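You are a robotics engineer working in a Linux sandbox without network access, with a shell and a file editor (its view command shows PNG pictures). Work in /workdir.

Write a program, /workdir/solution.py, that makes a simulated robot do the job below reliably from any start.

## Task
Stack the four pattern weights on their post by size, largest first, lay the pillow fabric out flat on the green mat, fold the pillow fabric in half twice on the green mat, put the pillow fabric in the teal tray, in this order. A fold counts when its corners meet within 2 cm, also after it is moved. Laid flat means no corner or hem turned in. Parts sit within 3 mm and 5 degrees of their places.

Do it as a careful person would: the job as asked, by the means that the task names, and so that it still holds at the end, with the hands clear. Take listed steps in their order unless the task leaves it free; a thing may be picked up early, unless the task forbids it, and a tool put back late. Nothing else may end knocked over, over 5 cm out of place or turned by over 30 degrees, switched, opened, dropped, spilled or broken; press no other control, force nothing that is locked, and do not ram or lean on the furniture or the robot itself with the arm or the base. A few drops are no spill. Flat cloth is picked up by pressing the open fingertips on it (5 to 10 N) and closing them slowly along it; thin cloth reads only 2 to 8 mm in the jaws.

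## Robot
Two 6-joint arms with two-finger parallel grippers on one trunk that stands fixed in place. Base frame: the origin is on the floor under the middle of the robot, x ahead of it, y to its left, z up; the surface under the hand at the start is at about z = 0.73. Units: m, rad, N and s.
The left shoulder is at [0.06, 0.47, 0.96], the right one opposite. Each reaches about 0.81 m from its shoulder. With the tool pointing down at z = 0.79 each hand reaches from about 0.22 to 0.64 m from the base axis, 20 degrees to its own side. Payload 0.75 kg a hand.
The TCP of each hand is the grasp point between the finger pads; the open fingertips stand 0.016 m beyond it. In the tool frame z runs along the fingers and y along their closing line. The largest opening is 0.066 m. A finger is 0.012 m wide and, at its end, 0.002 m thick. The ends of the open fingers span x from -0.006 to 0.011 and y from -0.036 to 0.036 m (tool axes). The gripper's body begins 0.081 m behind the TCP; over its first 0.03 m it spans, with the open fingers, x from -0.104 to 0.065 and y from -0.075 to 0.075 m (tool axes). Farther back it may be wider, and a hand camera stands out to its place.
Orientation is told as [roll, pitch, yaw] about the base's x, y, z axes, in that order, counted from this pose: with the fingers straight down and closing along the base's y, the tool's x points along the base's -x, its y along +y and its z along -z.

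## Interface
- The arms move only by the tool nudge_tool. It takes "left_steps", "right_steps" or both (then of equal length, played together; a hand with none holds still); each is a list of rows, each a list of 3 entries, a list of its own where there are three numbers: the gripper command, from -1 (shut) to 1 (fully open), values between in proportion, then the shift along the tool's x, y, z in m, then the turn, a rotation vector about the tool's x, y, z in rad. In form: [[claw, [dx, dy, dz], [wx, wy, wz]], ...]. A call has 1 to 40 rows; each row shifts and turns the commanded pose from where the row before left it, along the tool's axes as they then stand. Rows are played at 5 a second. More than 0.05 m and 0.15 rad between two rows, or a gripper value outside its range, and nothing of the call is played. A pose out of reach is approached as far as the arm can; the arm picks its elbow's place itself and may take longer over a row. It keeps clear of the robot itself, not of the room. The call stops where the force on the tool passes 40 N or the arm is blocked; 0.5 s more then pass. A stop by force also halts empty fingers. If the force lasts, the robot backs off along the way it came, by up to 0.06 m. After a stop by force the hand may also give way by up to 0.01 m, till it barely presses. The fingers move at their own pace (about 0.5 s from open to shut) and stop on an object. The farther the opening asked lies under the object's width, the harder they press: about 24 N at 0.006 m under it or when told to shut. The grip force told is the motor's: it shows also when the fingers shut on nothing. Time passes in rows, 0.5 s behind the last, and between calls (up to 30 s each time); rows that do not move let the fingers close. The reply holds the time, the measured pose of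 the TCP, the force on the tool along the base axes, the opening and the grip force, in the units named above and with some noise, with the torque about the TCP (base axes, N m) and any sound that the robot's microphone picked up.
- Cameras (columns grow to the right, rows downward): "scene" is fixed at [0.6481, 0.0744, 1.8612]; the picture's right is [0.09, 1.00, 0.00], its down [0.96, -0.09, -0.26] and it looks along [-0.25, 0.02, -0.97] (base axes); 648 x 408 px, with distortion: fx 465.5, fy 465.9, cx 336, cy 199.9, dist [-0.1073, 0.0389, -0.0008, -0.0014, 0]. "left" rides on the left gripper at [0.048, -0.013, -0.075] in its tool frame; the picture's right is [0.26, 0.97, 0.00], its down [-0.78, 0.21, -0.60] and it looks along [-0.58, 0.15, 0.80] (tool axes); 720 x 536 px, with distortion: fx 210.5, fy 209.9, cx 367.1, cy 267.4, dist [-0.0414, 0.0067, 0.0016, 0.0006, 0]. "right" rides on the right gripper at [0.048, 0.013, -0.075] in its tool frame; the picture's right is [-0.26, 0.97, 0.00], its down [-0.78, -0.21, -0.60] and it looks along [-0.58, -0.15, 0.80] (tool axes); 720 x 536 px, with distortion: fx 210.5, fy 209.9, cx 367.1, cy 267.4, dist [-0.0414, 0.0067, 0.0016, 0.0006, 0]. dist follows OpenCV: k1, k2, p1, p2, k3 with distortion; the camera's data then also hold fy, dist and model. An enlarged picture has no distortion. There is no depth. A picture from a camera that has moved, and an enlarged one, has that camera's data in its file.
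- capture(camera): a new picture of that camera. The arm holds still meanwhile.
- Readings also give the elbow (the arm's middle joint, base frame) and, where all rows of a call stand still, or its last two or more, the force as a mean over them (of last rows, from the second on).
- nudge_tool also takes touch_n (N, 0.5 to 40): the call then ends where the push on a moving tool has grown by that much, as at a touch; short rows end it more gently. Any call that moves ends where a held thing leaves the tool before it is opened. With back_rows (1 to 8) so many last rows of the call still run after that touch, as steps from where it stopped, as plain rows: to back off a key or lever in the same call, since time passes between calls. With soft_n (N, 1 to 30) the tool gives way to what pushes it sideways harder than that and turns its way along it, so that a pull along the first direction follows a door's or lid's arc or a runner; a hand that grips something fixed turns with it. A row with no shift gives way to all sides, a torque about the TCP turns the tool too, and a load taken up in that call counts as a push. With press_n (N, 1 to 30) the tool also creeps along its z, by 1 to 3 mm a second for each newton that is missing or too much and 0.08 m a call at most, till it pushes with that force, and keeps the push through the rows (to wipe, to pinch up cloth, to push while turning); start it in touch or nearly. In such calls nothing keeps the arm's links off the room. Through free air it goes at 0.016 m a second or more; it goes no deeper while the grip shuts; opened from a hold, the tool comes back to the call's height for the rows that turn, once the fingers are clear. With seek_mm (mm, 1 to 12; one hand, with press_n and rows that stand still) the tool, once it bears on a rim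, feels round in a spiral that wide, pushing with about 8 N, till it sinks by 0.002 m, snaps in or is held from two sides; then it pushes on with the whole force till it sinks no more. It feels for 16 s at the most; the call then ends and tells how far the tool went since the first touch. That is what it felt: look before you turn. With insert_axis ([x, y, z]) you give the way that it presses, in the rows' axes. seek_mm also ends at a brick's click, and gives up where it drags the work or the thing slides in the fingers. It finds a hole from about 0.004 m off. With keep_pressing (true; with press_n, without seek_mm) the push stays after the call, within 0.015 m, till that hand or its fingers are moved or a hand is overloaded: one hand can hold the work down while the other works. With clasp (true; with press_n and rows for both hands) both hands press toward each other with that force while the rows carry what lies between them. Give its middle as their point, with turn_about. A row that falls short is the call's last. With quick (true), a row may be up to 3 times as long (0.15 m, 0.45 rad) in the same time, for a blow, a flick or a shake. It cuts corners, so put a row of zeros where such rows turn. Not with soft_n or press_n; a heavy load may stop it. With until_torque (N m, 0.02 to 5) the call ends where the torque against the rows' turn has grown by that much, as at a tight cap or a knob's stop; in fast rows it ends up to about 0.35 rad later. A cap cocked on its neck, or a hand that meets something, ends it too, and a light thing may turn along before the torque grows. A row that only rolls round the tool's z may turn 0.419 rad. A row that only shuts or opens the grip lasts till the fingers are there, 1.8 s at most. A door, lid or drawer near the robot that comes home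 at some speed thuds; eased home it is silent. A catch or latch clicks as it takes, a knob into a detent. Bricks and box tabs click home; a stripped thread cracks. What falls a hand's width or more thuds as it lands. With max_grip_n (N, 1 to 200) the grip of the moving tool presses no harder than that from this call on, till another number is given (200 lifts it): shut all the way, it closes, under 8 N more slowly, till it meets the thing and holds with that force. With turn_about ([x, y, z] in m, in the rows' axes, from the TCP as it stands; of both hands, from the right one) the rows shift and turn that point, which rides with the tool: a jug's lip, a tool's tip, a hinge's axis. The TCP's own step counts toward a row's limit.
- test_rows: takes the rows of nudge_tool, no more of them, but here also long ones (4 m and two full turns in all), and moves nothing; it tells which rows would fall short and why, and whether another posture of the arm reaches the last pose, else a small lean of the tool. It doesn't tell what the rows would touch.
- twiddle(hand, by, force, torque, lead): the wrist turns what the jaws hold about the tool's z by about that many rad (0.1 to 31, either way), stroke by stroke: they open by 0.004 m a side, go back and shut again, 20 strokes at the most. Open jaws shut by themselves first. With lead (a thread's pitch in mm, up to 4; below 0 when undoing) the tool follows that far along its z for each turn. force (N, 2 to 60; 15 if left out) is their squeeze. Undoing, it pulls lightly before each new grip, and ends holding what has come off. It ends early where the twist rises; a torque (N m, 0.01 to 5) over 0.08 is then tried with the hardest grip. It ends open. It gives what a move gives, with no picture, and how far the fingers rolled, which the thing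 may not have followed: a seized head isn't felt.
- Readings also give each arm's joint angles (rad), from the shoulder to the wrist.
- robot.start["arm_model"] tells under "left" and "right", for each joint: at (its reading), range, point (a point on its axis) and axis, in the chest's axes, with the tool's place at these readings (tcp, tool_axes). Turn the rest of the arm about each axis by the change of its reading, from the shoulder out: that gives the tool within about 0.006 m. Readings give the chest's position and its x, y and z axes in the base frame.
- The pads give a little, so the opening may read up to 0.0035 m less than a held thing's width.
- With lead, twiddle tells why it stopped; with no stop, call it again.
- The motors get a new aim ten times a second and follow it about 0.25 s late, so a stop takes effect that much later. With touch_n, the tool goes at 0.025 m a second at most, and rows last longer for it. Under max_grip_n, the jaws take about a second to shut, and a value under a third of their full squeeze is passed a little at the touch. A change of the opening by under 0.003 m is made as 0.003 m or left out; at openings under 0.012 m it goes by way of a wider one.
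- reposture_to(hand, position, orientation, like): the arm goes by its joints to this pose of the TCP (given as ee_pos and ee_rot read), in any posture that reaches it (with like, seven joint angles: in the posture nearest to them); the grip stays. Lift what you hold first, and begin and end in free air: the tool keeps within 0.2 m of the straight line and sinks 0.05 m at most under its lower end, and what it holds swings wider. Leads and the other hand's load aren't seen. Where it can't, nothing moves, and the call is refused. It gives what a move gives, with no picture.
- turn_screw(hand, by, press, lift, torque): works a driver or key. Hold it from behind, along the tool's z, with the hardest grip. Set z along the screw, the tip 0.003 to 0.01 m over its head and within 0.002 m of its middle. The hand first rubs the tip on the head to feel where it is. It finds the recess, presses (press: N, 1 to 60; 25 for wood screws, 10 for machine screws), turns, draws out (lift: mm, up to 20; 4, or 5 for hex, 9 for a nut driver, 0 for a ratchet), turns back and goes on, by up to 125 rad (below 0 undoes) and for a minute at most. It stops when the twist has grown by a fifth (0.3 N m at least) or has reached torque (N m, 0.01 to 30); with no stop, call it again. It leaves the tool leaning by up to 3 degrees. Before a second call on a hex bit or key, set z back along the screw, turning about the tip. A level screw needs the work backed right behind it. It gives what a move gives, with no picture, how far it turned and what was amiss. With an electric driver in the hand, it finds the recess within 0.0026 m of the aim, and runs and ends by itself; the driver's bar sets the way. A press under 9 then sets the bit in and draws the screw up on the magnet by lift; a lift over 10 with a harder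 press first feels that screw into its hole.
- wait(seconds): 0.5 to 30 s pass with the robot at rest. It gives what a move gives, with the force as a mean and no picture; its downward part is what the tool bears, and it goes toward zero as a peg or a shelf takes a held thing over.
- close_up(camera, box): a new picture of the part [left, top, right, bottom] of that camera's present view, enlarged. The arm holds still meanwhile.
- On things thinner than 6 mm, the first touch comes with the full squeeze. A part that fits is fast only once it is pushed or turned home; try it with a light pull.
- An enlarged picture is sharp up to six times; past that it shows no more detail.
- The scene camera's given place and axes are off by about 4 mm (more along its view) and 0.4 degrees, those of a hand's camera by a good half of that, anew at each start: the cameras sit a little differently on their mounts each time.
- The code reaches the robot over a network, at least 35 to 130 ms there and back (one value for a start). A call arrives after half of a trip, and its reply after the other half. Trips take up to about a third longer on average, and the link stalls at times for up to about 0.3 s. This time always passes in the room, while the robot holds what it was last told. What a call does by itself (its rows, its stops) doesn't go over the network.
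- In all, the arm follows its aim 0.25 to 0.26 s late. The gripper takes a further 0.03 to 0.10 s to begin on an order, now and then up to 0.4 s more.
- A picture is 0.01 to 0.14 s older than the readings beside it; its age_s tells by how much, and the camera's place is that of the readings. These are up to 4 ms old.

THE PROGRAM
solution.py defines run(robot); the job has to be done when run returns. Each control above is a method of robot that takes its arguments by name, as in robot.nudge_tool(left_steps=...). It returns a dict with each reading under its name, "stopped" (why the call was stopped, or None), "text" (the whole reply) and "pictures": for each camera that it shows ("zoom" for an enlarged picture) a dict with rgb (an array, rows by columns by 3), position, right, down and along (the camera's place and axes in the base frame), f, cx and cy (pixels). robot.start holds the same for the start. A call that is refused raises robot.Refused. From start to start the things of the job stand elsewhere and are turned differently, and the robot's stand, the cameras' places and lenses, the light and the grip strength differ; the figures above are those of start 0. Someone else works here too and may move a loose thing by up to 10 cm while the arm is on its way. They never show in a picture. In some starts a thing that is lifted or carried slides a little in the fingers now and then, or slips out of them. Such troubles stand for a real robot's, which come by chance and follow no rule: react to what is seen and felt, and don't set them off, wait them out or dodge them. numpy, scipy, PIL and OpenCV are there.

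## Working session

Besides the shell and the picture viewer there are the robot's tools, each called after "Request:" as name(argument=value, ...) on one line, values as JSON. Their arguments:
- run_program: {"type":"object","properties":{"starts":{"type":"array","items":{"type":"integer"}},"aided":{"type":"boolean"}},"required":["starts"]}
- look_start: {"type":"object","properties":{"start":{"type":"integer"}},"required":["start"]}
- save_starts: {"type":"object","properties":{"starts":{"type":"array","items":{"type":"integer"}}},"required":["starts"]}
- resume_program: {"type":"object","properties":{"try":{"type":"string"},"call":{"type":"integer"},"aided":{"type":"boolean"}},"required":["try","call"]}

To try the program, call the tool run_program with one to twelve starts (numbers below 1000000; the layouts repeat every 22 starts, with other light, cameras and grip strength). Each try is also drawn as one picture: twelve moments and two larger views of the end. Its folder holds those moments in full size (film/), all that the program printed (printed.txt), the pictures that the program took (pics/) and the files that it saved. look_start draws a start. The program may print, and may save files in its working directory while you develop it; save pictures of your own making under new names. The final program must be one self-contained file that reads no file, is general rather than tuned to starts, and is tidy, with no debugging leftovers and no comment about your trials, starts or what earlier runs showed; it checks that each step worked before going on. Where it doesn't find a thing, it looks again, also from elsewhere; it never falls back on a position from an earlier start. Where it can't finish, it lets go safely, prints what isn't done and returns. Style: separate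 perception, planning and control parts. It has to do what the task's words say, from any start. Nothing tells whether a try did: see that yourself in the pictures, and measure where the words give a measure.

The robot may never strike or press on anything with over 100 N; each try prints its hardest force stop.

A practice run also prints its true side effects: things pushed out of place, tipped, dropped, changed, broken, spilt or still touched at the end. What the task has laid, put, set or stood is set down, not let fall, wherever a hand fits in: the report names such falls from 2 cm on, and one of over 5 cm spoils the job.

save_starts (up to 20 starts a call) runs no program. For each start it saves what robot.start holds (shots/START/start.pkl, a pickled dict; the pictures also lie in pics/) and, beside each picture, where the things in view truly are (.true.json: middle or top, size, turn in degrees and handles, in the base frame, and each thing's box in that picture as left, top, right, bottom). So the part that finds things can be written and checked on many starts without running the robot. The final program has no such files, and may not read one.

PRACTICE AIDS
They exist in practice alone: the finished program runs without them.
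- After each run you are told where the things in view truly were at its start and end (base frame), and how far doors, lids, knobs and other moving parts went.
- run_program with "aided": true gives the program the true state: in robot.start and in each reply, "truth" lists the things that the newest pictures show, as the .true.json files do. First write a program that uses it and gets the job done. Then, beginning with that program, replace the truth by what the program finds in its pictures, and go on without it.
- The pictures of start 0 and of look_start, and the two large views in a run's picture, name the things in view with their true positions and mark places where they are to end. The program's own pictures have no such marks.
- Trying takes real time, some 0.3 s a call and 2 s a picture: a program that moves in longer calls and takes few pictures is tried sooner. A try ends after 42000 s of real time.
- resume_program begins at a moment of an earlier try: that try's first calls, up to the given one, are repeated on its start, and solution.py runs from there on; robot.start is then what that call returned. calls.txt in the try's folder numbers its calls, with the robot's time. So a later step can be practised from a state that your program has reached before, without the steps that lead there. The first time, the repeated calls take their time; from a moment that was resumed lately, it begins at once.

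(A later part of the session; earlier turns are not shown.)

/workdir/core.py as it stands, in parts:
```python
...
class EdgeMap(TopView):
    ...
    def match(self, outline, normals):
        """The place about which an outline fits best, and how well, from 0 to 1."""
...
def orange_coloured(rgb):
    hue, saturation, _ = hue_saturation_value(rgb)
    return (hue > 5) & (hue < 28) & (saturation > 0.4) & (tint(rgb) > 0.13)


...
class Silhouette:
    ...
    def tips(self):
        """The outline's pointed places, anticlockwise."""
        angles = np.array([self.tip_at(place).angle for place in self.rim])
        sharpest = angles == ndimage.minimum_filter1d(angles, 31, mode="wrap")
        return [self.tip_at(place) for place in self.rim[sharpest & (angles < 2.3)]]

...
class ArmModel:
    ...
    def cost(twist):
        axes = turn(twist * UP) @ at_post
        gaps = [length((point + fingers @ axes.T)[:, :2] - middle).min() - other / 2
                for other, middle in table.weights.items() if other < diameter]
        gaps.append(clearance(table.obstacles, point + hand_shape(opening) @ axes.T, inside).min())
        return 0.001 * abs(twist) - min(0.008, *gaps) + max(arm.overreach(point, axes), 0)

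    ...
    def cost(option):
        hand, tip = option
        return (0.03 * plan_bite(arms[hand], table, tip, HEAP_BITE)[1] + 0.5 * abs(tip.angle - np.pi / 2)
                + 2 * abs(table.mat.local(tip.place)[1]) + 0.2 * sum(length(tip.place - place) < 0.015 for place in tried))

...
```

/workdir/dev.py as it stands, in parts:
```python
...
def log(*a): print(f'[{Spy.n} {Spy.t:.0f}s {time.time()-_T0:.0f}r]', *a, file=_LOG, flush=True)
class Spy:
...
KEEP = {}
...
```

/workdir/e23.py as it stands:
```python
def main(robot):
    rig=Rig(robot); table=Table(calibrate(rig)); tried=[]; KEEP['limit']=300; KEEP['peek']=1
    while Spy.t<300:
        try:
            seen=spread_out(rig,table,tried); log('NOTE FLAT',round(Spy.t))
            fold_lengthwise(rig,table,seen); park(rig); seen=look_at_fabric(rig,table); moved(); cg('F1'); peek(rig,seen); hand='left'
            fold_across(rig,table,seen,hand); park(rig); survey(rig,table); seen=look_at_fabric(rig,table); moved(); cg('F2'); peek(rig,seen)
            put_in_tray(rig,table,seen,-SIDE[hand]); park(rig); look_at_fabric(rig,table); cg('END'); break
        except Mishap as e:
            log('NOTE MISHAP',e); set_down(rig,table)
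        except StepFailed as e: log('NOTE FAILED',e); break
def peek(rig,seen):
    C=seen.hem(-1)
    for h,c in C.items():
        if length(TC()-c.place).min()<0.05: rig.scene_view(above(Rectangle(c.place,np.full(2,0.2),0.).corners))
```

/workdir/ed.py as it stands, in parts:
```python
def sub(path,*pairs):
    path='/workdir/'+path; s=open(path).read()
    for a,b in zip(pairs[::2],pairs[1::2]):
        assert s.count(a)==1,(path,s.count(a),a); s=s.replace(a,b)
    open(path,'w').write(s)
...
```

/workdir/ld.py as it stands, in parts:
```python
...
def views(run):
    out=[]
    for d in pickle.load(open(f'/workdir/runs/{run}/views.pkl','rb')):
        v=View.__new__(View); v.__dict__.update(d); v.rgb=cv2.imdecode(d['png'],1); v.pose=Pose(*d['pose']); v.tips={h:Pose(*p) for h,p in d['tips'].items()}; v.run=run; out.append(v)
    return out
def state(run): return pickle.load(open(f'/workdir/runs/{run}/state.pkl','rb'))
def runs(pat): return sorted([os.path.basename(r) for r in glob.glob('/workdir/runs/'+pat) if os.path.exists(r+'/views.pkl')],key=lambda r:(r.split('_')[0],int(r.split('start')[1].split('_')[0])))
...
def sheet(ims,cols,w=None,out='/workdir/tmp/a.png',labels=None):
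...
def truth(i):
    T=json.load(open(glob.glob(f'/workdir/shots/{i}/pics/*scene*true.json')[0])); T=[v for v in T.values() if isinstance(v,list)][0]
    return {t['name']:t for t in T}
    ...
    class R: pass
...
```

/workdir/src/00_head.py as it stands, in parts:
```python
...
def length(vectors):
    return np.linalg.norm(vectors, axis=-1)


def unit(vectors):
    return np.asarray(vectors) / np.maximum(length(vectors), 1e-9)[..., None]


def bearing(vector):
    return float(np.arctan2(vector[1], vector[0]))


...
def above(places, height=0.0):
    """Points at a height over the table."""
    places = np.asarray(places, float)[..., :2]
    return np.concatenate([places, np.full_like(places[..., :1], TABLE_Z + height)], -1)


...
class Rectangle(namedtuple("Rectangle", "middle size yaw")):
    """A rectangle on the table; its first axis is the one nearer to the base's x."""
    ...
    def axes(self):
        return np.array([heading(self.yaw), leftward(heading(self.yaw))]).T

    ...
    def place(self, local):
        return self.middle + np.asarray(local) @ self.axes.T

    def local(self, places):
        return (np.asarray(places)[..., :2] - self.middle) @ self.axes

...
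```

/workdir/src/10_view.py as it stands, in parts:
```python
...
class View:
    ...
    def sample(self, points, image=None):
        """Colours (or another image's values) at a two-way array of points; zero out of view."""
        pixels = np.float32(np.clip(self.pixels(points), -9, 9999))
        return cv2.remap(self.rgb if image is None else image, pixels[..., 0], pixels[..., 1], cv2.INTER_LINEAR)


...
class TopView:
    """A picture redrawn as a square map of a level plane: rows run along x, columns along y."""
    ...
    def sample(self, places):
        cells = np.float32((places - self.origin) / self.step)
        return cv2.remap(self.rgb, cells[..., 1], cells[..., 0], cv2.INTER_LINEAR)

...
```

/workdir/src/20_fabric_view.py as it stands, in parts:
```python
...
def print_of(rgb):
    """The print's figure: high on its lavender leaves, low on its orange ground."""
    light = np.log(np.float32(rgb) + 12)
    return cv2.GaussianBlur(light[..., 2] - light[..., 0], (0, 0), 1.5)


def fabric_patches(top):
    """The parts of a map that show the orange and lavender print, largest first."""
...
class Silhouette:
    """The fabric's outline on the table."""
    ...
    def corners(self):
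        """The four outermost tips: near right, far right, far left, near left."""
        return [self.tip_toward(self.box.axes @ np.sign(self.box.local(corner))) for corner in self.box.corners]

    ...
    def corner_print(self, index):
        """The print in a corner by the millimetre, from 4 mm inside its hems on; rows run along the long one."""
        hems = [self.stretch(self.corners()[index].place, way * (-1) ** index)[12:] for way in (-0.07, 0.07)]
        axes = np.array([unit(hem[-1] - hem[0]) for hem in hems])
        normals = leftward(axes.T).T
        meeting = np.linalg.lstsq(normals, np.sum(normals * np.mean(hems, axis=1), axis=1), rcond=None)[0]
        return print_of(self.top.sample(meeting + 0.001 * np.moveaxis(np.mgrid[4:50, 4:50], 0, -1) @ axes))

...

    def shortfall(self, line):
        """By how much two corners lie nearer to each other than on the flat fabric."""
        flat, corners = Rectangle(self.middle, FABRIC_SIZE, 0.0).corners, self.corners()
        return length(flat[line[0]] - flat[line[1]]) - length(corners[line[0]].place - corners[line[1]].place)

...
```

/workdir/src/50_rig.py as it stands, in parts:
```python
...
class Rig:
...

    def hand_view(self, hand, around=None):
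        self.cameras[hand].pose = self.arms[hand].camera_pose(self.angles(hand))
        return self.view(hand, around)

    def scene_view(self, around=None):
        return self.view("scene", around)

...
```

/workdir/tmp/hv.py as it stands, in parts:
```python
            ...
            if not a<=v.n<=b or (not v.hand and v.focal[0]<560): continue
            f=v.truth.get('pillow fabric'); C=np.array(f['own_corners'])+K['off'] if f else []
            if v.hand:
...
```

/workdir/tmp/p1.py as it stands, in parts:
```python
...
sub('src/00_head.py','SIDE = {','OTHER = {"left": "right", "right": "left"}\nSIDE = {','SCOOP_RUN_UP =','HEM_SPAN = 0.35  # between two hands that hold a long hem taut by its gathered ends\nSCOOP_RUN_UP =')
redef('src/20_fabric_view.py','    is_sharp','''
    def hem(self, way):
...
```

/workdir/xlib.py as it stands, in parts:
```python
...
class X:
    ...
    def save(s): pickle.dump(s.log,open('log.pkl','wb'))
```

View /workdir/tmp/a.png

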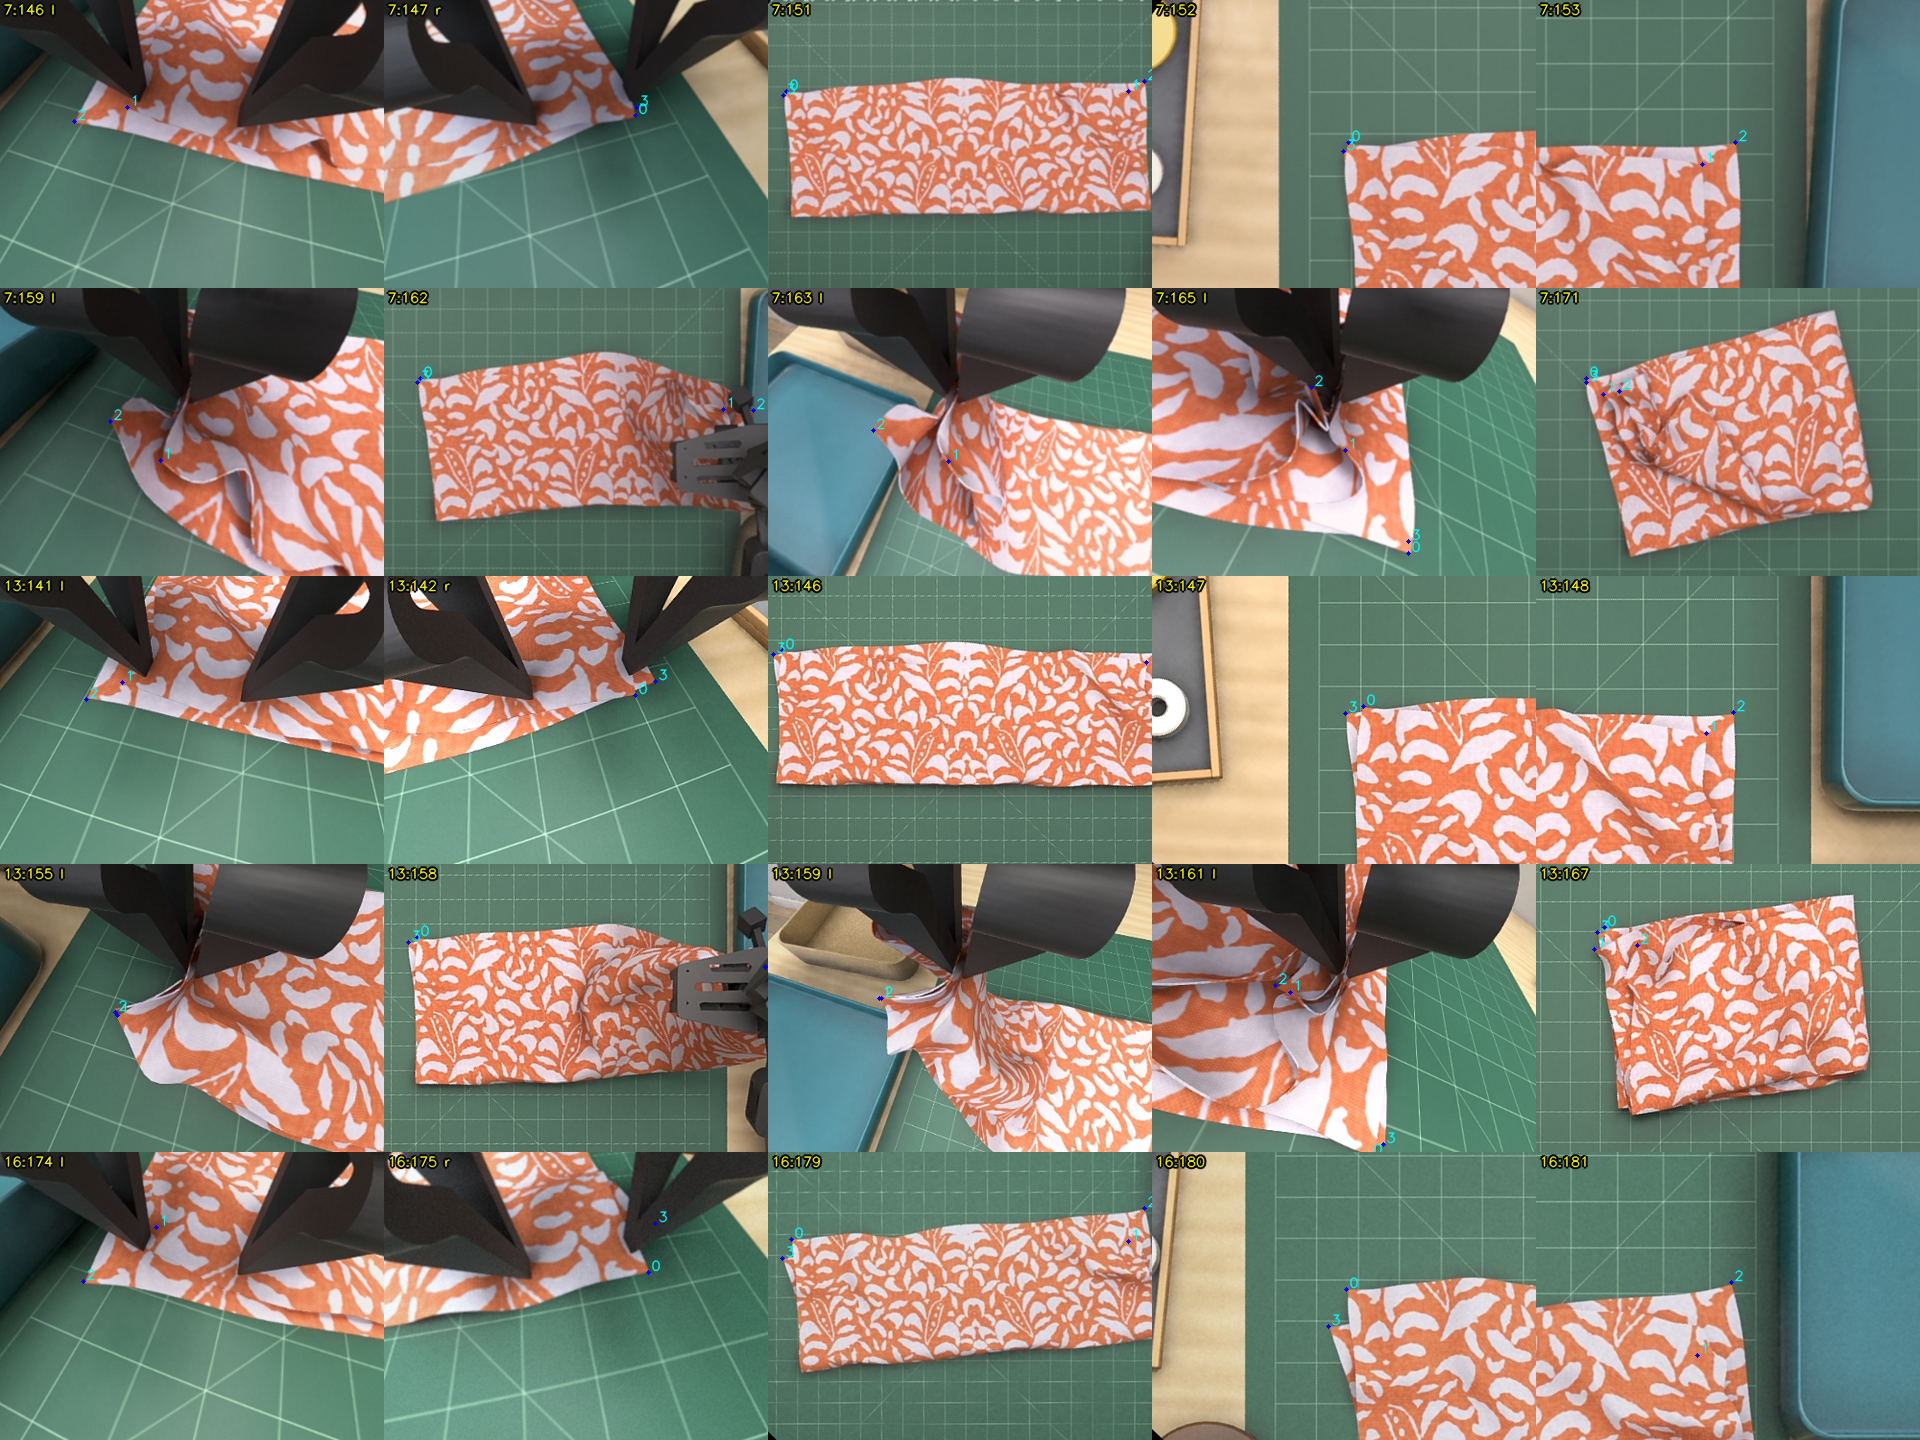

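```bash
cd /workdir && cat > tmp/mvs.py <<'E'
import sys; sys.path.insert(0,'/workdir')
from ld import *
Z=[];G=[]
for r in runs('028*'):
    V=views(r); k=[i for i,v in enumerate(V) if v.n>=39 and v.kind=='scene_view'][0]; z=V[k]; C=np.array(z.truth['pillow fabric']['own_corners'])[:,:2]+state(r)['keep']['off'][:2]
    a=unit(C[3]-C[2]+C[0]-C[1]); R=Rectangle(C.mean(0),None,bearing(a)); Z.append((z,R))
    h=[v for v in V[k:] if v.kind=='hand_view'][0]; p=h.tips[h.hand]; G.append((r.split('start')[1],R.local(p.point-0.025*p.axes[:,1]),R.local(p.point+0.025*p.axes[:,1]),np.degrees(np.arcsin(p.axes[2,1])).round()))
g=np.moveaxis(np.mgrid[-120:120,-120:120],0,-1)*0.001; H=np.arange(0.002,0.062,0.001); cost=[];col=[]
for h in H:
    I=np.array([z.sample(above(R.place(g),h)) for z,R in Z]); F=np.array([np.float32(orange_coloured(i)) for i in I]); m=np.median(F,0)
    cost.append(cv2.GaussianBlur(np.abs(F-m).mean(0),(0,0),3)); col.append(np.median(I,0))
k=np.argmin(cost,0); D=ndimage.median_filter(H[k],5); rgb=np.uint8(np.take_along_axis(np.array(col),k[None,...,None],0)[0])
a=cv2.resize(cv2.applyColorMap(np.uint8(D/0.06*255),cv2.COLORMAP_TURBO)[...,::-1],(840,840)); b=cv2.resize(rgb,(840,840))
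for s,p,q,t in G:
    px=lambda p: tuple(int(x) for x in ((p+0.12)*3500)[::-1]); c=(255,0,0) if s in '0 2 4 5 18'.split() else (0,0,255)
    cv2.line(b,px(p),px(q),c,1); cv2.putText(b,s,px(p),0,0.5,c,2); print(s,(500*(p+q)).round(),t,round(np.degrees(bearing(q-p))))
a[:20]=cv2.applyColorMap(np.uint8(np.linspace(0,255,840))[None].repeat(20,0),cv2.COLORMAP_TURBO)[...,::-1]
sheet([a,b],2); np.save('/workdir/tmp/heap.npy',D)
E
python tmp/mvs.py
```

```text
0 [  6. -63.] -1.0 34
1 [ -5. -61.] 1.0 179
2 [  9. -66.] -0.0 45
3 [  1. -59.] -1.0 28
4 [ -1. -62.] -1.0 1
5 [  5. -62.] -1.0 34
7 [  1. -60.] -1.0 16
8 [  7. -57.] -1.0 24
10 [ -1. -57.] -1.0 16
13 [  1. -61.] -1.0 6
16 [ 10. -63.] -0.0 40
18 [ -8. -61.] -1.0 -2
```

View /workdir/tmp/a.png

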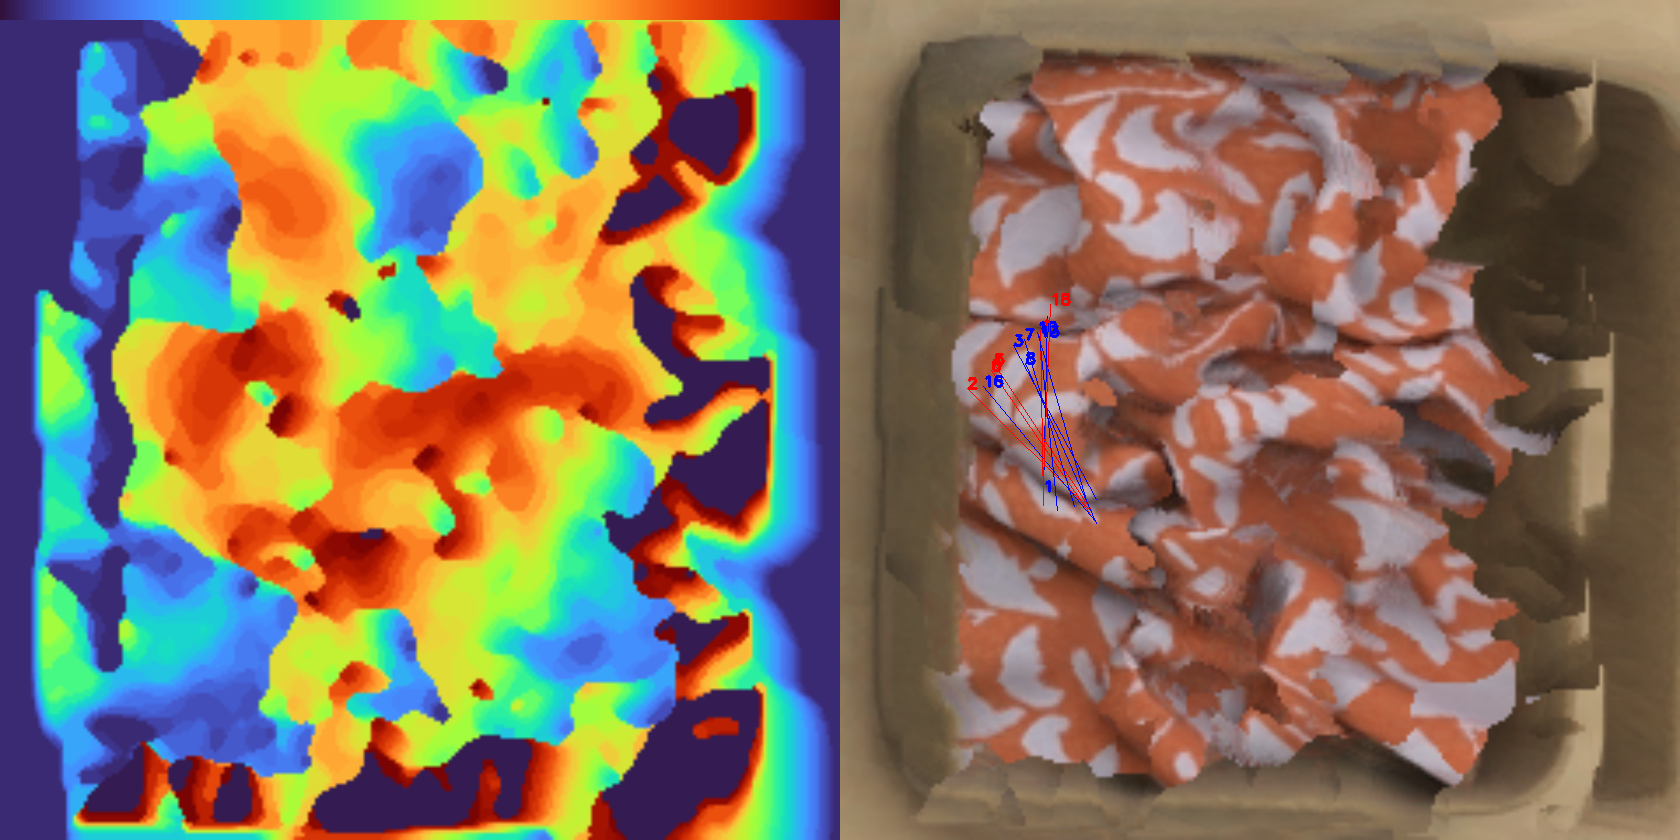

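```bash
cd /workdir && python - <<'E'
from ed import *
P='src/20_fabric_view.py'
sub(P,'''    def shortfall(self, line):''','''    def upper_corner(self, figure, index):
        """Where the uppermost layer ends near a corner of the folded fabric, by a corner's figure in the print;
        None if that figure is not there."""
        signs, cells = -np.sign(self.box.local(self.box.corners[index])), np.moveaxis(np.mgrid[-12:95, -12:95], 0, -1)
        matches = []
        for yaw in self.box.yaw + np.linspace(-0.3, 0.3, 11):
            places = Rectangle(self.corners()[index].place, None, yaw).place(0.001 * signs * cells[..., ::-1])
            scores = cv2.matchTemplate(print_of(self.top.sample(places))[4:, 4:], figure, cv2.TM_CCOEFF_NORMED)
            matches.append((scores.max(), places[np.unravel_index(np.argmax(scores), scores.shape)]))
        score, place = max(matches, key=lambda match: match[0])
        log('NOTE ncc', round(float(score), 2), top_error(place))  #dev
        self.score = score  #tmp
        return place if score > 0.6 else None

    def shortfall(self, line):''')
E
cat >> dev.py <<'E'
def top_error(place):
    if not Spy.truth: return ''
    C=np.array(Spy.truth['pillow fabric']['own_corners'])+KEEP['off']; k=np.argmax(C[:,2]-(length(C[:,:2]-place)>0.06))
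    return str((1000*(place-C[k,:2])).round().astype(int).tolist()).replace(' ','')
E
./mk.py >/dev/null; cat > tmp/uc.py <<'E'
import sys; sys.path.insert(0,'/workdir')
from ld import *
for s,ns in {7:(118,138,151,171),8:(108,131,145,166),13:(109,132,146,167),16:(144,165,179,199),3:(104,131),1:(188,209)}.items():
    r=f'028_start{s}'; K=state(r)['keep']; mat=Rectangle(*K['mat']); V={v.n:v for v in views(r)}
    def sil(n): t=TopView(V[n],mat.middle,0.33,0.001,0.003); return Silhouette(t,fabric_patches(t)[0])
    v=V[ns[1]]; C=np.array(v.truth['pillow fabric']['own_corners'])+K['off']; print(s,'lower rel. hands',[(1000*(C[k]-v.tips[h].point)[:2]).round() for h,k in (('right',3),('left',2))])
    F=sil(ns[0]); fig=np.mean([F.corner_print(k) for k in range(4)],0)
    for n in ns[2:]:
        S=sil(n); C=np.array(V[n].truth['pillow fabric']['own_corners'])+K['off']; print('   box',S.box.size)
        for i in range(4):
            p=S.upper_corner(fig,i)
            if p is None: print('   ',n,i,round(S.score,2)); continue
            k=np.argmax(C[:,2]-(length(C[:,:2]-p)>0.06)); print('   ',n,i,round(S.score,2),k,(1000*(p-C[k,:2])).round())
E
python tmp/uc.py; sed -i '/#tmp$/d' src/20_fabric_view.py
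```

```text
7 lower rel. hands [array([-160.,  -33.]), array([-163.,   57.])]
   box [0.1679 0.4462]Traceback (most recent call last):
  File "/workdir/tmp/uc.py", line 11, in <module>
    p=S.upper_corner(fig,i)
  File "/workdir/core.py", line 578, in upper_corner
    log('NOTE ncc', round(float(score), 2), top_error(place))  #dev
                                            ^^^^^^^^^
NameError: name 'top_error' is not defined. Did you mean: 'TypeError'?
```

```bash
cd /workdir && wc -l src/*.py dev.py mk.py e23.py && cat mk.py && cat src/00_head.py src/10_view.py
```

```text
  138 src/00_head.py
  195 src/10_view.py
  119 src/15_things.py
  196 src/20_fabric_view.py
  129 src/30_arm.py
   70 src/35_reach.py
   26 src/38_weight_plan.py
  141 src/40_fabric_plan.py
  177 src/50_rig.py
  115 src/55_hands.py
   58 src/60_calib.py
  140 src/65_weights.py
  230 src/75_fabric.py
   67 src/80_fold.py
  106 dev.py
   16 mk.py
   15 e23.py
 1938 total
#!/usr/bin/env python3
"""mk.py [experiment.py [run call]] : build solution.py"""
import sys, glob, pickle, base64, zlib, re
src=''.join(open(f).read() for f in sorted(glob.glob('/workdir/src/*.py')))
open('/workdir/core.py','w').write(src+'\ndef log(*a): pass\ndef off_truth(*a): pass\n')
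if len(sys.argv)==1:
    out=''.join(l for l in src.splitlines(True) if not l.rstrip().endswith('#dev')).rstrip()+'\n'
else:
    out=src.replace('def run(robot)','def real_run(robot)')+open('/workdir/dev.py').read()+''.join(open(f).read() for f in sys.argv[1].split(','))
    if len(sys.argv)>2:
        D=[]
        for arg in sys.argv[2:]:
            r,n=arg.split(':'); d=pickle.load(open(f'/workdir/runs/{r}/state.pkl','rb')); n=int(n)
            d['state']=d.pop('states')[n]; d['n']=n; d['name']=r; D.append(d)
        out+='\nSTATE=%r\n'%base64.b64encode(zlib.compress(pickle.dumps(D)))
open('/workdir/solution.py','w').write(out); compile(out,'solution.py','exec')
"""Stack the pattern weights on their post, then spread, fold and put away the pillow fabric.

Parts, in order: geometry, perception (pictures to places), planning (places to
hand poses), control (hand poses to robot calls) and the job that ties them up.

All places are told in the base frame as pinned to the cutting mat: its inch grid
is the target against which the scene camera and both arms are calibrated.
"""
import re
from collections import namedtuple
from itertools import product

import cv2
import numpy as np
from scipy import ndimage
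from scipy.interpolate import interp1d
from scipy.optimize import least_squares
from scipy.spatial.transform import Rotation

HANDS = ("left", "right")
OTHER = {"left": "right", "right": "left"}
SIDE = {"left": 1.0, "right": -1.0}
TABLE_Z = 0.73
GRID_PITCH = 0.0254
MAT_SIZE = np.array([0.42, 0.52])
FULL_OPENING = 0.066
FINGERTIP = np.array([0.003, 0.0, 0.0155])  # from the TCP, in tool axes
FABRIC_SIZE = np.array([0.31, 0.435])
WEIGHT_DIAMETERS = (0.058, 0.050, 0.042, 0.034)
WEIGHT_THICKNESS = 0.014
WEIGHT_HOLE = 0.011
WEIGHT_UNDER_TIPS = 0.0025  # how far a held weight stands out below the fingertips
POST_BASE_DIAMETER = 0.09
POST_BASE_HEIGHT = 0.012
POST_HEIGHT = 0.084
TRAVEL_HEIGHT = 0.125
PINCH_PUSH = 9.0
FABRIC_GRIP = 0.002  # the opening that holds the fabric without creasing it for good
AIR_GRIP = 0.0008  # the opening that holds a single corner
STROKING_JAWS = 0.006
PLEAT_WIDTH = 0.048  # how much of a hem a pinch gathers
HEM_SPAN = 0.35  # between two hands that hold a long hem taut by its gathered ends
SCOOP_RUN_UP = 0.008  # how far outside a hem the outer finger is set down
SCOOP_TILT = 0.05
TOOL_DOWN = np.diag([-1.0, 1.0, -1.0])
UP = np.array([0.0, 0.0, 1.0])


class StepFailed(Exception):
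    """A step of the job cannot be completed."""


class Mishap(Exception):
    """The fabric has not gone as meant, and has to be taken up afresh."""


# ======================================================================== geometry

Pose = namedtuple("Pose", "point axes")


def turn(vector):
    """Rotation matrix of a rotation vector."""
    return cv2.Rodrigues(np.asarray(vector, float))[0]


def turn_vector(matrix):
    return Rotation.from_matrix(matrix).as_rotvec()


def length(vectors):
    return np.linalg.norm(vectors, axis=-1)


def unit(vectors):
    return np.asarray(vectors) / np.maximum(length(vectors), 1e-9)[..., None]


def bearing(vector):
    return float(np.arctan2(vector[1], vector[0]))


def wrapped(angle):
    return (angle + np.pi) % (2 * np.pi) - np.pi


def heading(angle):
    return np.stack([np.cos(angle), np.sin(angle)], -1)


def leftward(vector):
    """A plane vector turned by a quarter turn."""
    return np.array([-vector[1], vector[0]])


def above(places, height=0.0):
    """Points at a height over the table."""
    places = np.asarray(places, float)[..., :2]
    return np.concatenate([places, np.full_like(places[..., :1], TABLE_Z + height)], -1)


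def blend(first, second, share):
    swing = turn_vector(first.axes.T @ second.axes)
    return Pose(first.point + share * (second.point - first.point), first.axes @ turn(share * swing))


class Rectangle(namedtuple("Rectangle", "middle size yaw")):
    """A rectangle on the table; its first axis is the one nearer to the base's x."""

    @classmethod
    def around(cls, places):
        middle, size, degrees = cv2.minAreaRect(np.float32(places[:, :2] * 1000))
        quarters = round(degrees / 90)
        size = size[::-1] if quarters % 2 else size
        return cls(np.array(middle) / 1000, np.array(size) / 1000, np.radians(degrees - 90 * quarters))

    @property
    def axes(self):
        return np.array([heading(self.yaw), leftward(heading(self.yaw))]).T

    @property
    def corners(self):
        return self.place(np.array([[-1, -1], [1, -1], [1, 1], [-1, 1]]) * self.size / 2)

    def grown(self, margin):
        return self._replace(size=self.size + 2 * margin)

    def place(self, local):
        return self.middle + np.asarray(local) @ self.axes.T

    def local(self, places):
        return (np.asarray(places)[..., :2] - self.middle) @ self.axes

    def depth(self, places):
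        """How far places lie inside the outline; negative outside."""
        return (self.size / 2 - np.abs(self.local(places))).min(-1)


# ====================================================================== perception

class View:
    """A picture with the pose and the lens of its camera."""

    def __init__(self, picture):
        self.rgb = np.ascontiguousarray(picture["rgb"], np.uint8)
        axes = np.array([picture["right"], picture["down"], picture["along"]]).T
        self.pose = Pose(np.array(picture["position"], float), turn(turn_vector(axes)))
        self.focal = np.array([picture["f"], picture.get("fy", picture["f"])], float)
        self.centre = np.array([picture["cx"], picture["cy"]], float)
        self.distortion = np.array(picture.get("dist", np.zeros(5)), float)

    @property
    def size(self):
        return np.array(self.rgb.shape[1::-1])

    def pixels(self, points):
        """Where points show in the picture; far outside it for those out of view."""
        local = (np.asarray(points) - self.pose.point) @ self.pose.axes
        x, y = np.moveaxis(np.clip(local[..., :2] / np.maximum(local[..., 2:], 1e-4), -4, 4), -1, 0)
        k1, k2, p1, p2, k3 = self.distortion
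        r = x * x + y * y
        gain = 1 + r * (k1 + r * (k2 + r * k3))
        bent = [x * gain + 2 * p1 * x * y + p2 * (r + 2 * x * x),
                y * gain + 2 * p2 * x * y + p1 * (r + 2 * y * y)]
        return self.centre + self.focal * np.stack(bent, -1)

    def rays(self, pixels):
        lens = np.array([[self.focal[0], 0, self.centre[0]], [0, self.focal[1], self.centre[1]], [0, 0, 1]])
        flat = cv2.undistortPointsIter(np.asarray(pixels, float).reshape(-1, 1, 2), lens, self.distortion,
                                       None, None, (cv2.TERM_CRITERIA_COUNT, 25, 0)).reshape(-1, 2)
        return unit(np.c_[flat, np.ones(len(flat))] @ self.pose.axes.T)

    def box_around(self, points):
        """The part of the picture that holds these points: left, top, right, bottom."""
        pixels = self.pixels(points)
        low = np.clip(np.floor(pixels.min(0)), 0, self.size - 16)
        high = np.clip(np.ceil(pixels.max(0)), low + 16, self.size)
        return [int(value) for value in (*low, *high)]

    def sample(self, points, image=None):
        """Colours (or another image's values) at a two-way array of points; zero out of view."""
        pixels = np.float32(np.clip(self.pixels(points), -9, 9999))
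        return cv2.remap(self.rgb if image is None else image, pixels[..., 0], pixels[..., 1], cv2.INTER_LINEAR)


def hit_level(origin, rays, height=0.0):
    """Where rays meet the level plane at a height over the table."""
    return origin[:2] + rays[:, :2] * ((TABLE_Z + height - origin[2]) / rays[:, 2:])


class TopView:
    """A picture redrawn as a square map of a level plane: rows run along x, columns along y."""

    def __init__(self, view, middle, reach, step, height=0.0):
        self.step = step
        self.origin = np.asarray(middle)[:2] - reach
        count = int(round(2 * reach / step)) + 1
        self.places = self.origin + step * np.moveaxis(np.mgrid[:count, :count], 0, -1)
        self.rgb = view.sample(above(self.places, height))

    def sample(self, places):
        cells = np.float32((places - self.origin) / self.step)
        return cv2.remap(self.rgb, cells[..., 1], cells[..., 0], cv2.INTER_LINEAR)

    def disc(self, diameter):
        width = 2 * int(round(diameter / self.step / 2)) + 1
        return cv2.getStructuringElement(cv2.MORPH_ELLIPSE, (width, width))

    def opened(self, mask, diameter):
        return cv2.morphologyEx(np.uint8(mask), cv2.MORPH_OPEN, self.disc(diameter)) > 0

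    def closed(self, mask, diameter):
        return cv2.morphologyEx(np.uint8(mask), cv2.MORPH_CLOSE, self.disc(diameter)) > 0

    def area(self, mask):
        return np.count_nonzero(mask) * self.step ** 2

    def patches(self, mask, least_area):
        """The mask's connected parts with their holes filled, largest first."""
        labels, _ = ndimage.label(mask)
        areas = np.bincount(labels.ravel())[1:] * self.step ** 2
        return [ndimage.binary_fill_holes(labels == k + 1) for k in np.argsort(-areas) if areas[k] >= least_area]

    def outline(self, mask):
        """Places along the rim of a patch, anticlockwise."""
        rims, _ = cv2.findContours(np.uint8(mask), cv2.RETR_EXTERNAL, cv2.CHAIN_APPROX_NONE)
        return self.origin + self.step * max(rims, key=len)[:, 0, ::-1]


def hue_saturation_value(rgb):
    """Hue in degrees; saturation and value from 0 to 1."""
    return cv2.split(cv2.cvtColor(cv2.GaussianBlur(np.float32(rgb) / 255, (0, 0), 1.0), cv2.COLOR_RGB2HSV))


def mat_coloured(rgb):
    hue, saturation, value = hue_saturation_value(rgb)
    return (hue > 100) & (hue < 172) & (saturation > 0.1) & (value > 0.14)


def wood_coloured(rgb):
    hue, saturation, value = hue_saturation_value(rgb)
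    return (hue > 24) & (hue < 65) & (saturation > 0.08) & (value > 0.45)


def find_mat(view):
    top = TopView(view, (0.5, 0.0), 0.6, 0.002)
    for patch in top.patches(top.opened(top.closed(mat_coloured(top.rgb), 0.006), 0.02), 0.1):
        seen = Rectangle.around(top.outline(patch))
        if np.abs(seen.size - MAT_SIZE).max() < 0.03:
            return seen._replace(size=MAT_SIZE)
    return None


def grid_line_pixels(rgb):
    """Pixels on the middles of the mat's pale lines, and the lines' directions there."""
    on_mat = cv2.morphologyEx(np.uint8(mat_coloured(rgb)), cv2.MORPH_CLOSE, np.ones((3, 3)))
    on_mat = cv2.erode(on_mat, np.ones((9, 9))) > 0
    light = cv2.GaussianBlur(np.log(np.float32(rgb).mean(2) + 10), (0, 0), 1.3)
    dy, dx = np.gradient(light)
    (dxy, dxx), dyy = np.gradient(dx), np.gradient(dy, axis=0)
    crest = np.maximum(np.hypot((dxx - dyy) / 2, dxy) - (dxx + dyy) / 2, 1e-9) * on_mat + 1e-9
    if on_mat.sum() < 2000:
        return np.zeros((0, 2)), np.zeros((0, 2))
    at = np.nonzero(crest > min(0.008, np.percentile(crest[on_mat], 85)))
    sine, cosine = (cv2.GaussianBlur(part * crest ** 2, (0, 0), 2)[at] for part in (-2 * dxy, dyy - dxx))
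    across = heading(np.arctan2(sine, cosine) / 2)
    offset = (dx[at] * across[:, 0] + dy[at] * across[:, 1]) / crest[at]
    keep = np.nonzero(np.abs(offset) < 0.6)[0]
    keep = keep[::len(keep) // 2500 + 1]
    return (np.c_[at[1], at[0]] + across * offset[:, None])[keep], across[keep, ::-1] * [1, -1]


def camera_pose_on_mat(view, mat, far_off=False):
    """The camera's true pose, from the grid in its picture and its rough pose; None if unclear.

    far_off: the rough pose may be wrong by several degrees and by whole cells."""
    pixels, along = grid_line_pixels(view.rgb)
    if len(pixels) < 400:
        return None
    mat_axes = turn(mat.yaw * UP)
    rays = view.rays(pixels) @ mat_axes
    normals = unit(np.cross(rays, view.rays(pixels + along) @ mat_axes))
    swing = np.zeros(3)
    for scale in (0.08, 0.03) if far_off else ():
        swing = least_squares(lambda w: np.abs(normals @ turn(w).T)[:, :2].min(1), swing,
                              loss="arctan", f_scale=scale).x
    slant = np.abs(normals @ turn(swing).T)[:, :2]
    keep = (slant.min(1) < 0.1) & (rays[:, 2] < -0.45)
    rays, axis = rays[keep], slant[keep].argmax(1)
    if np.bincount(axis, minlength=2).min() < 100:
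        return None

    def in_cells(guess):
        places = hit_level(guess[3:], rays @ turn(guess[:3]).T)
        return places[np.arange(len(axis)), axis] / GRID_PITCH - 0.5

    def miss(guess):
        off_line = (in_cells(guess) + 0.5) % 1 - 0.5
        return off_line * GRID_PITCH * rays[:, 2] ** 2 * view.focal[0] / (guess[5] - TABLE_Z)

    def phases(guess):
        waves = np.exp(2j * np.pi * in_cells(guess))
        return np.array([waves[axis == k].mean() for k in (0, 1)])

    rough = mat.local(view.pose.point)
    guess = max((np.r_[swing, rough, view.pose.point[2] + rise] for rise in np.arange(-0.02, 0.02, 0.001)),
                key=lambda option: np.abs(phases(option)).sum())
    guess[3:5] -= np.angle(phases(guess)) / (2 * np.pi) * GRID_PITCH
    for scale in (2.0, 0.7):
        guess = least_squares(miss, guess, loss="arctan", f_scale=scale, x_scale="jac", max_nfev=60).x
    if np.mean(np.abs(miss(guess)) < 0.7) < 0.75 or length(guess[:3]) > 0.25:
        return None
    axes = mat_axes @ turn(guess[:3]) @ mat_axes.T @ view.pose.axes
    guess[3:5] -= np.round((guess[3:5] - rough) / GRID_PITCH) * GRID_PITCH
    pose = Pose(np.r_[mat.place(guess[3:5]), guess[5]], axes)
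    return match_mat_outline(view, mat, pose) if far_off else pose


def match_mat_outline(view, mat, pose):
    """Shift a camera pose by the whole grid cells that make the mat's outline fit its picture."""
    rows, columns = np.mgrid[2:view.size[1]:5, 2:view.size[0]:5].reshape(2, -1)
    rays = view.rays(np.c_[columns, rows]) @ view.pose.axes @ pose.axes.T
    green, wood = (hit_level(pose.point, rays[test(view.rgb)[rows, columns] & (rays[:, 2] < -0.3)])
                   for test in (mat_coloured, wood_coloured))

    def misfit(shift):
        wrong = np.sum(mat.depth(green + shift) < -0.003) + np.sum(mat.depth(wood + shift) > 0.003)
        return wrong + 10 * length(shift) / GRID_PITCH

    shift = min((mat.axes @ cells * GRID_PITCH for cells in product((-1, 0, 1), repeat=2)), key=misfit)
    return Pose(pose.point + np.r_[shift, 0], pose.axes)
```

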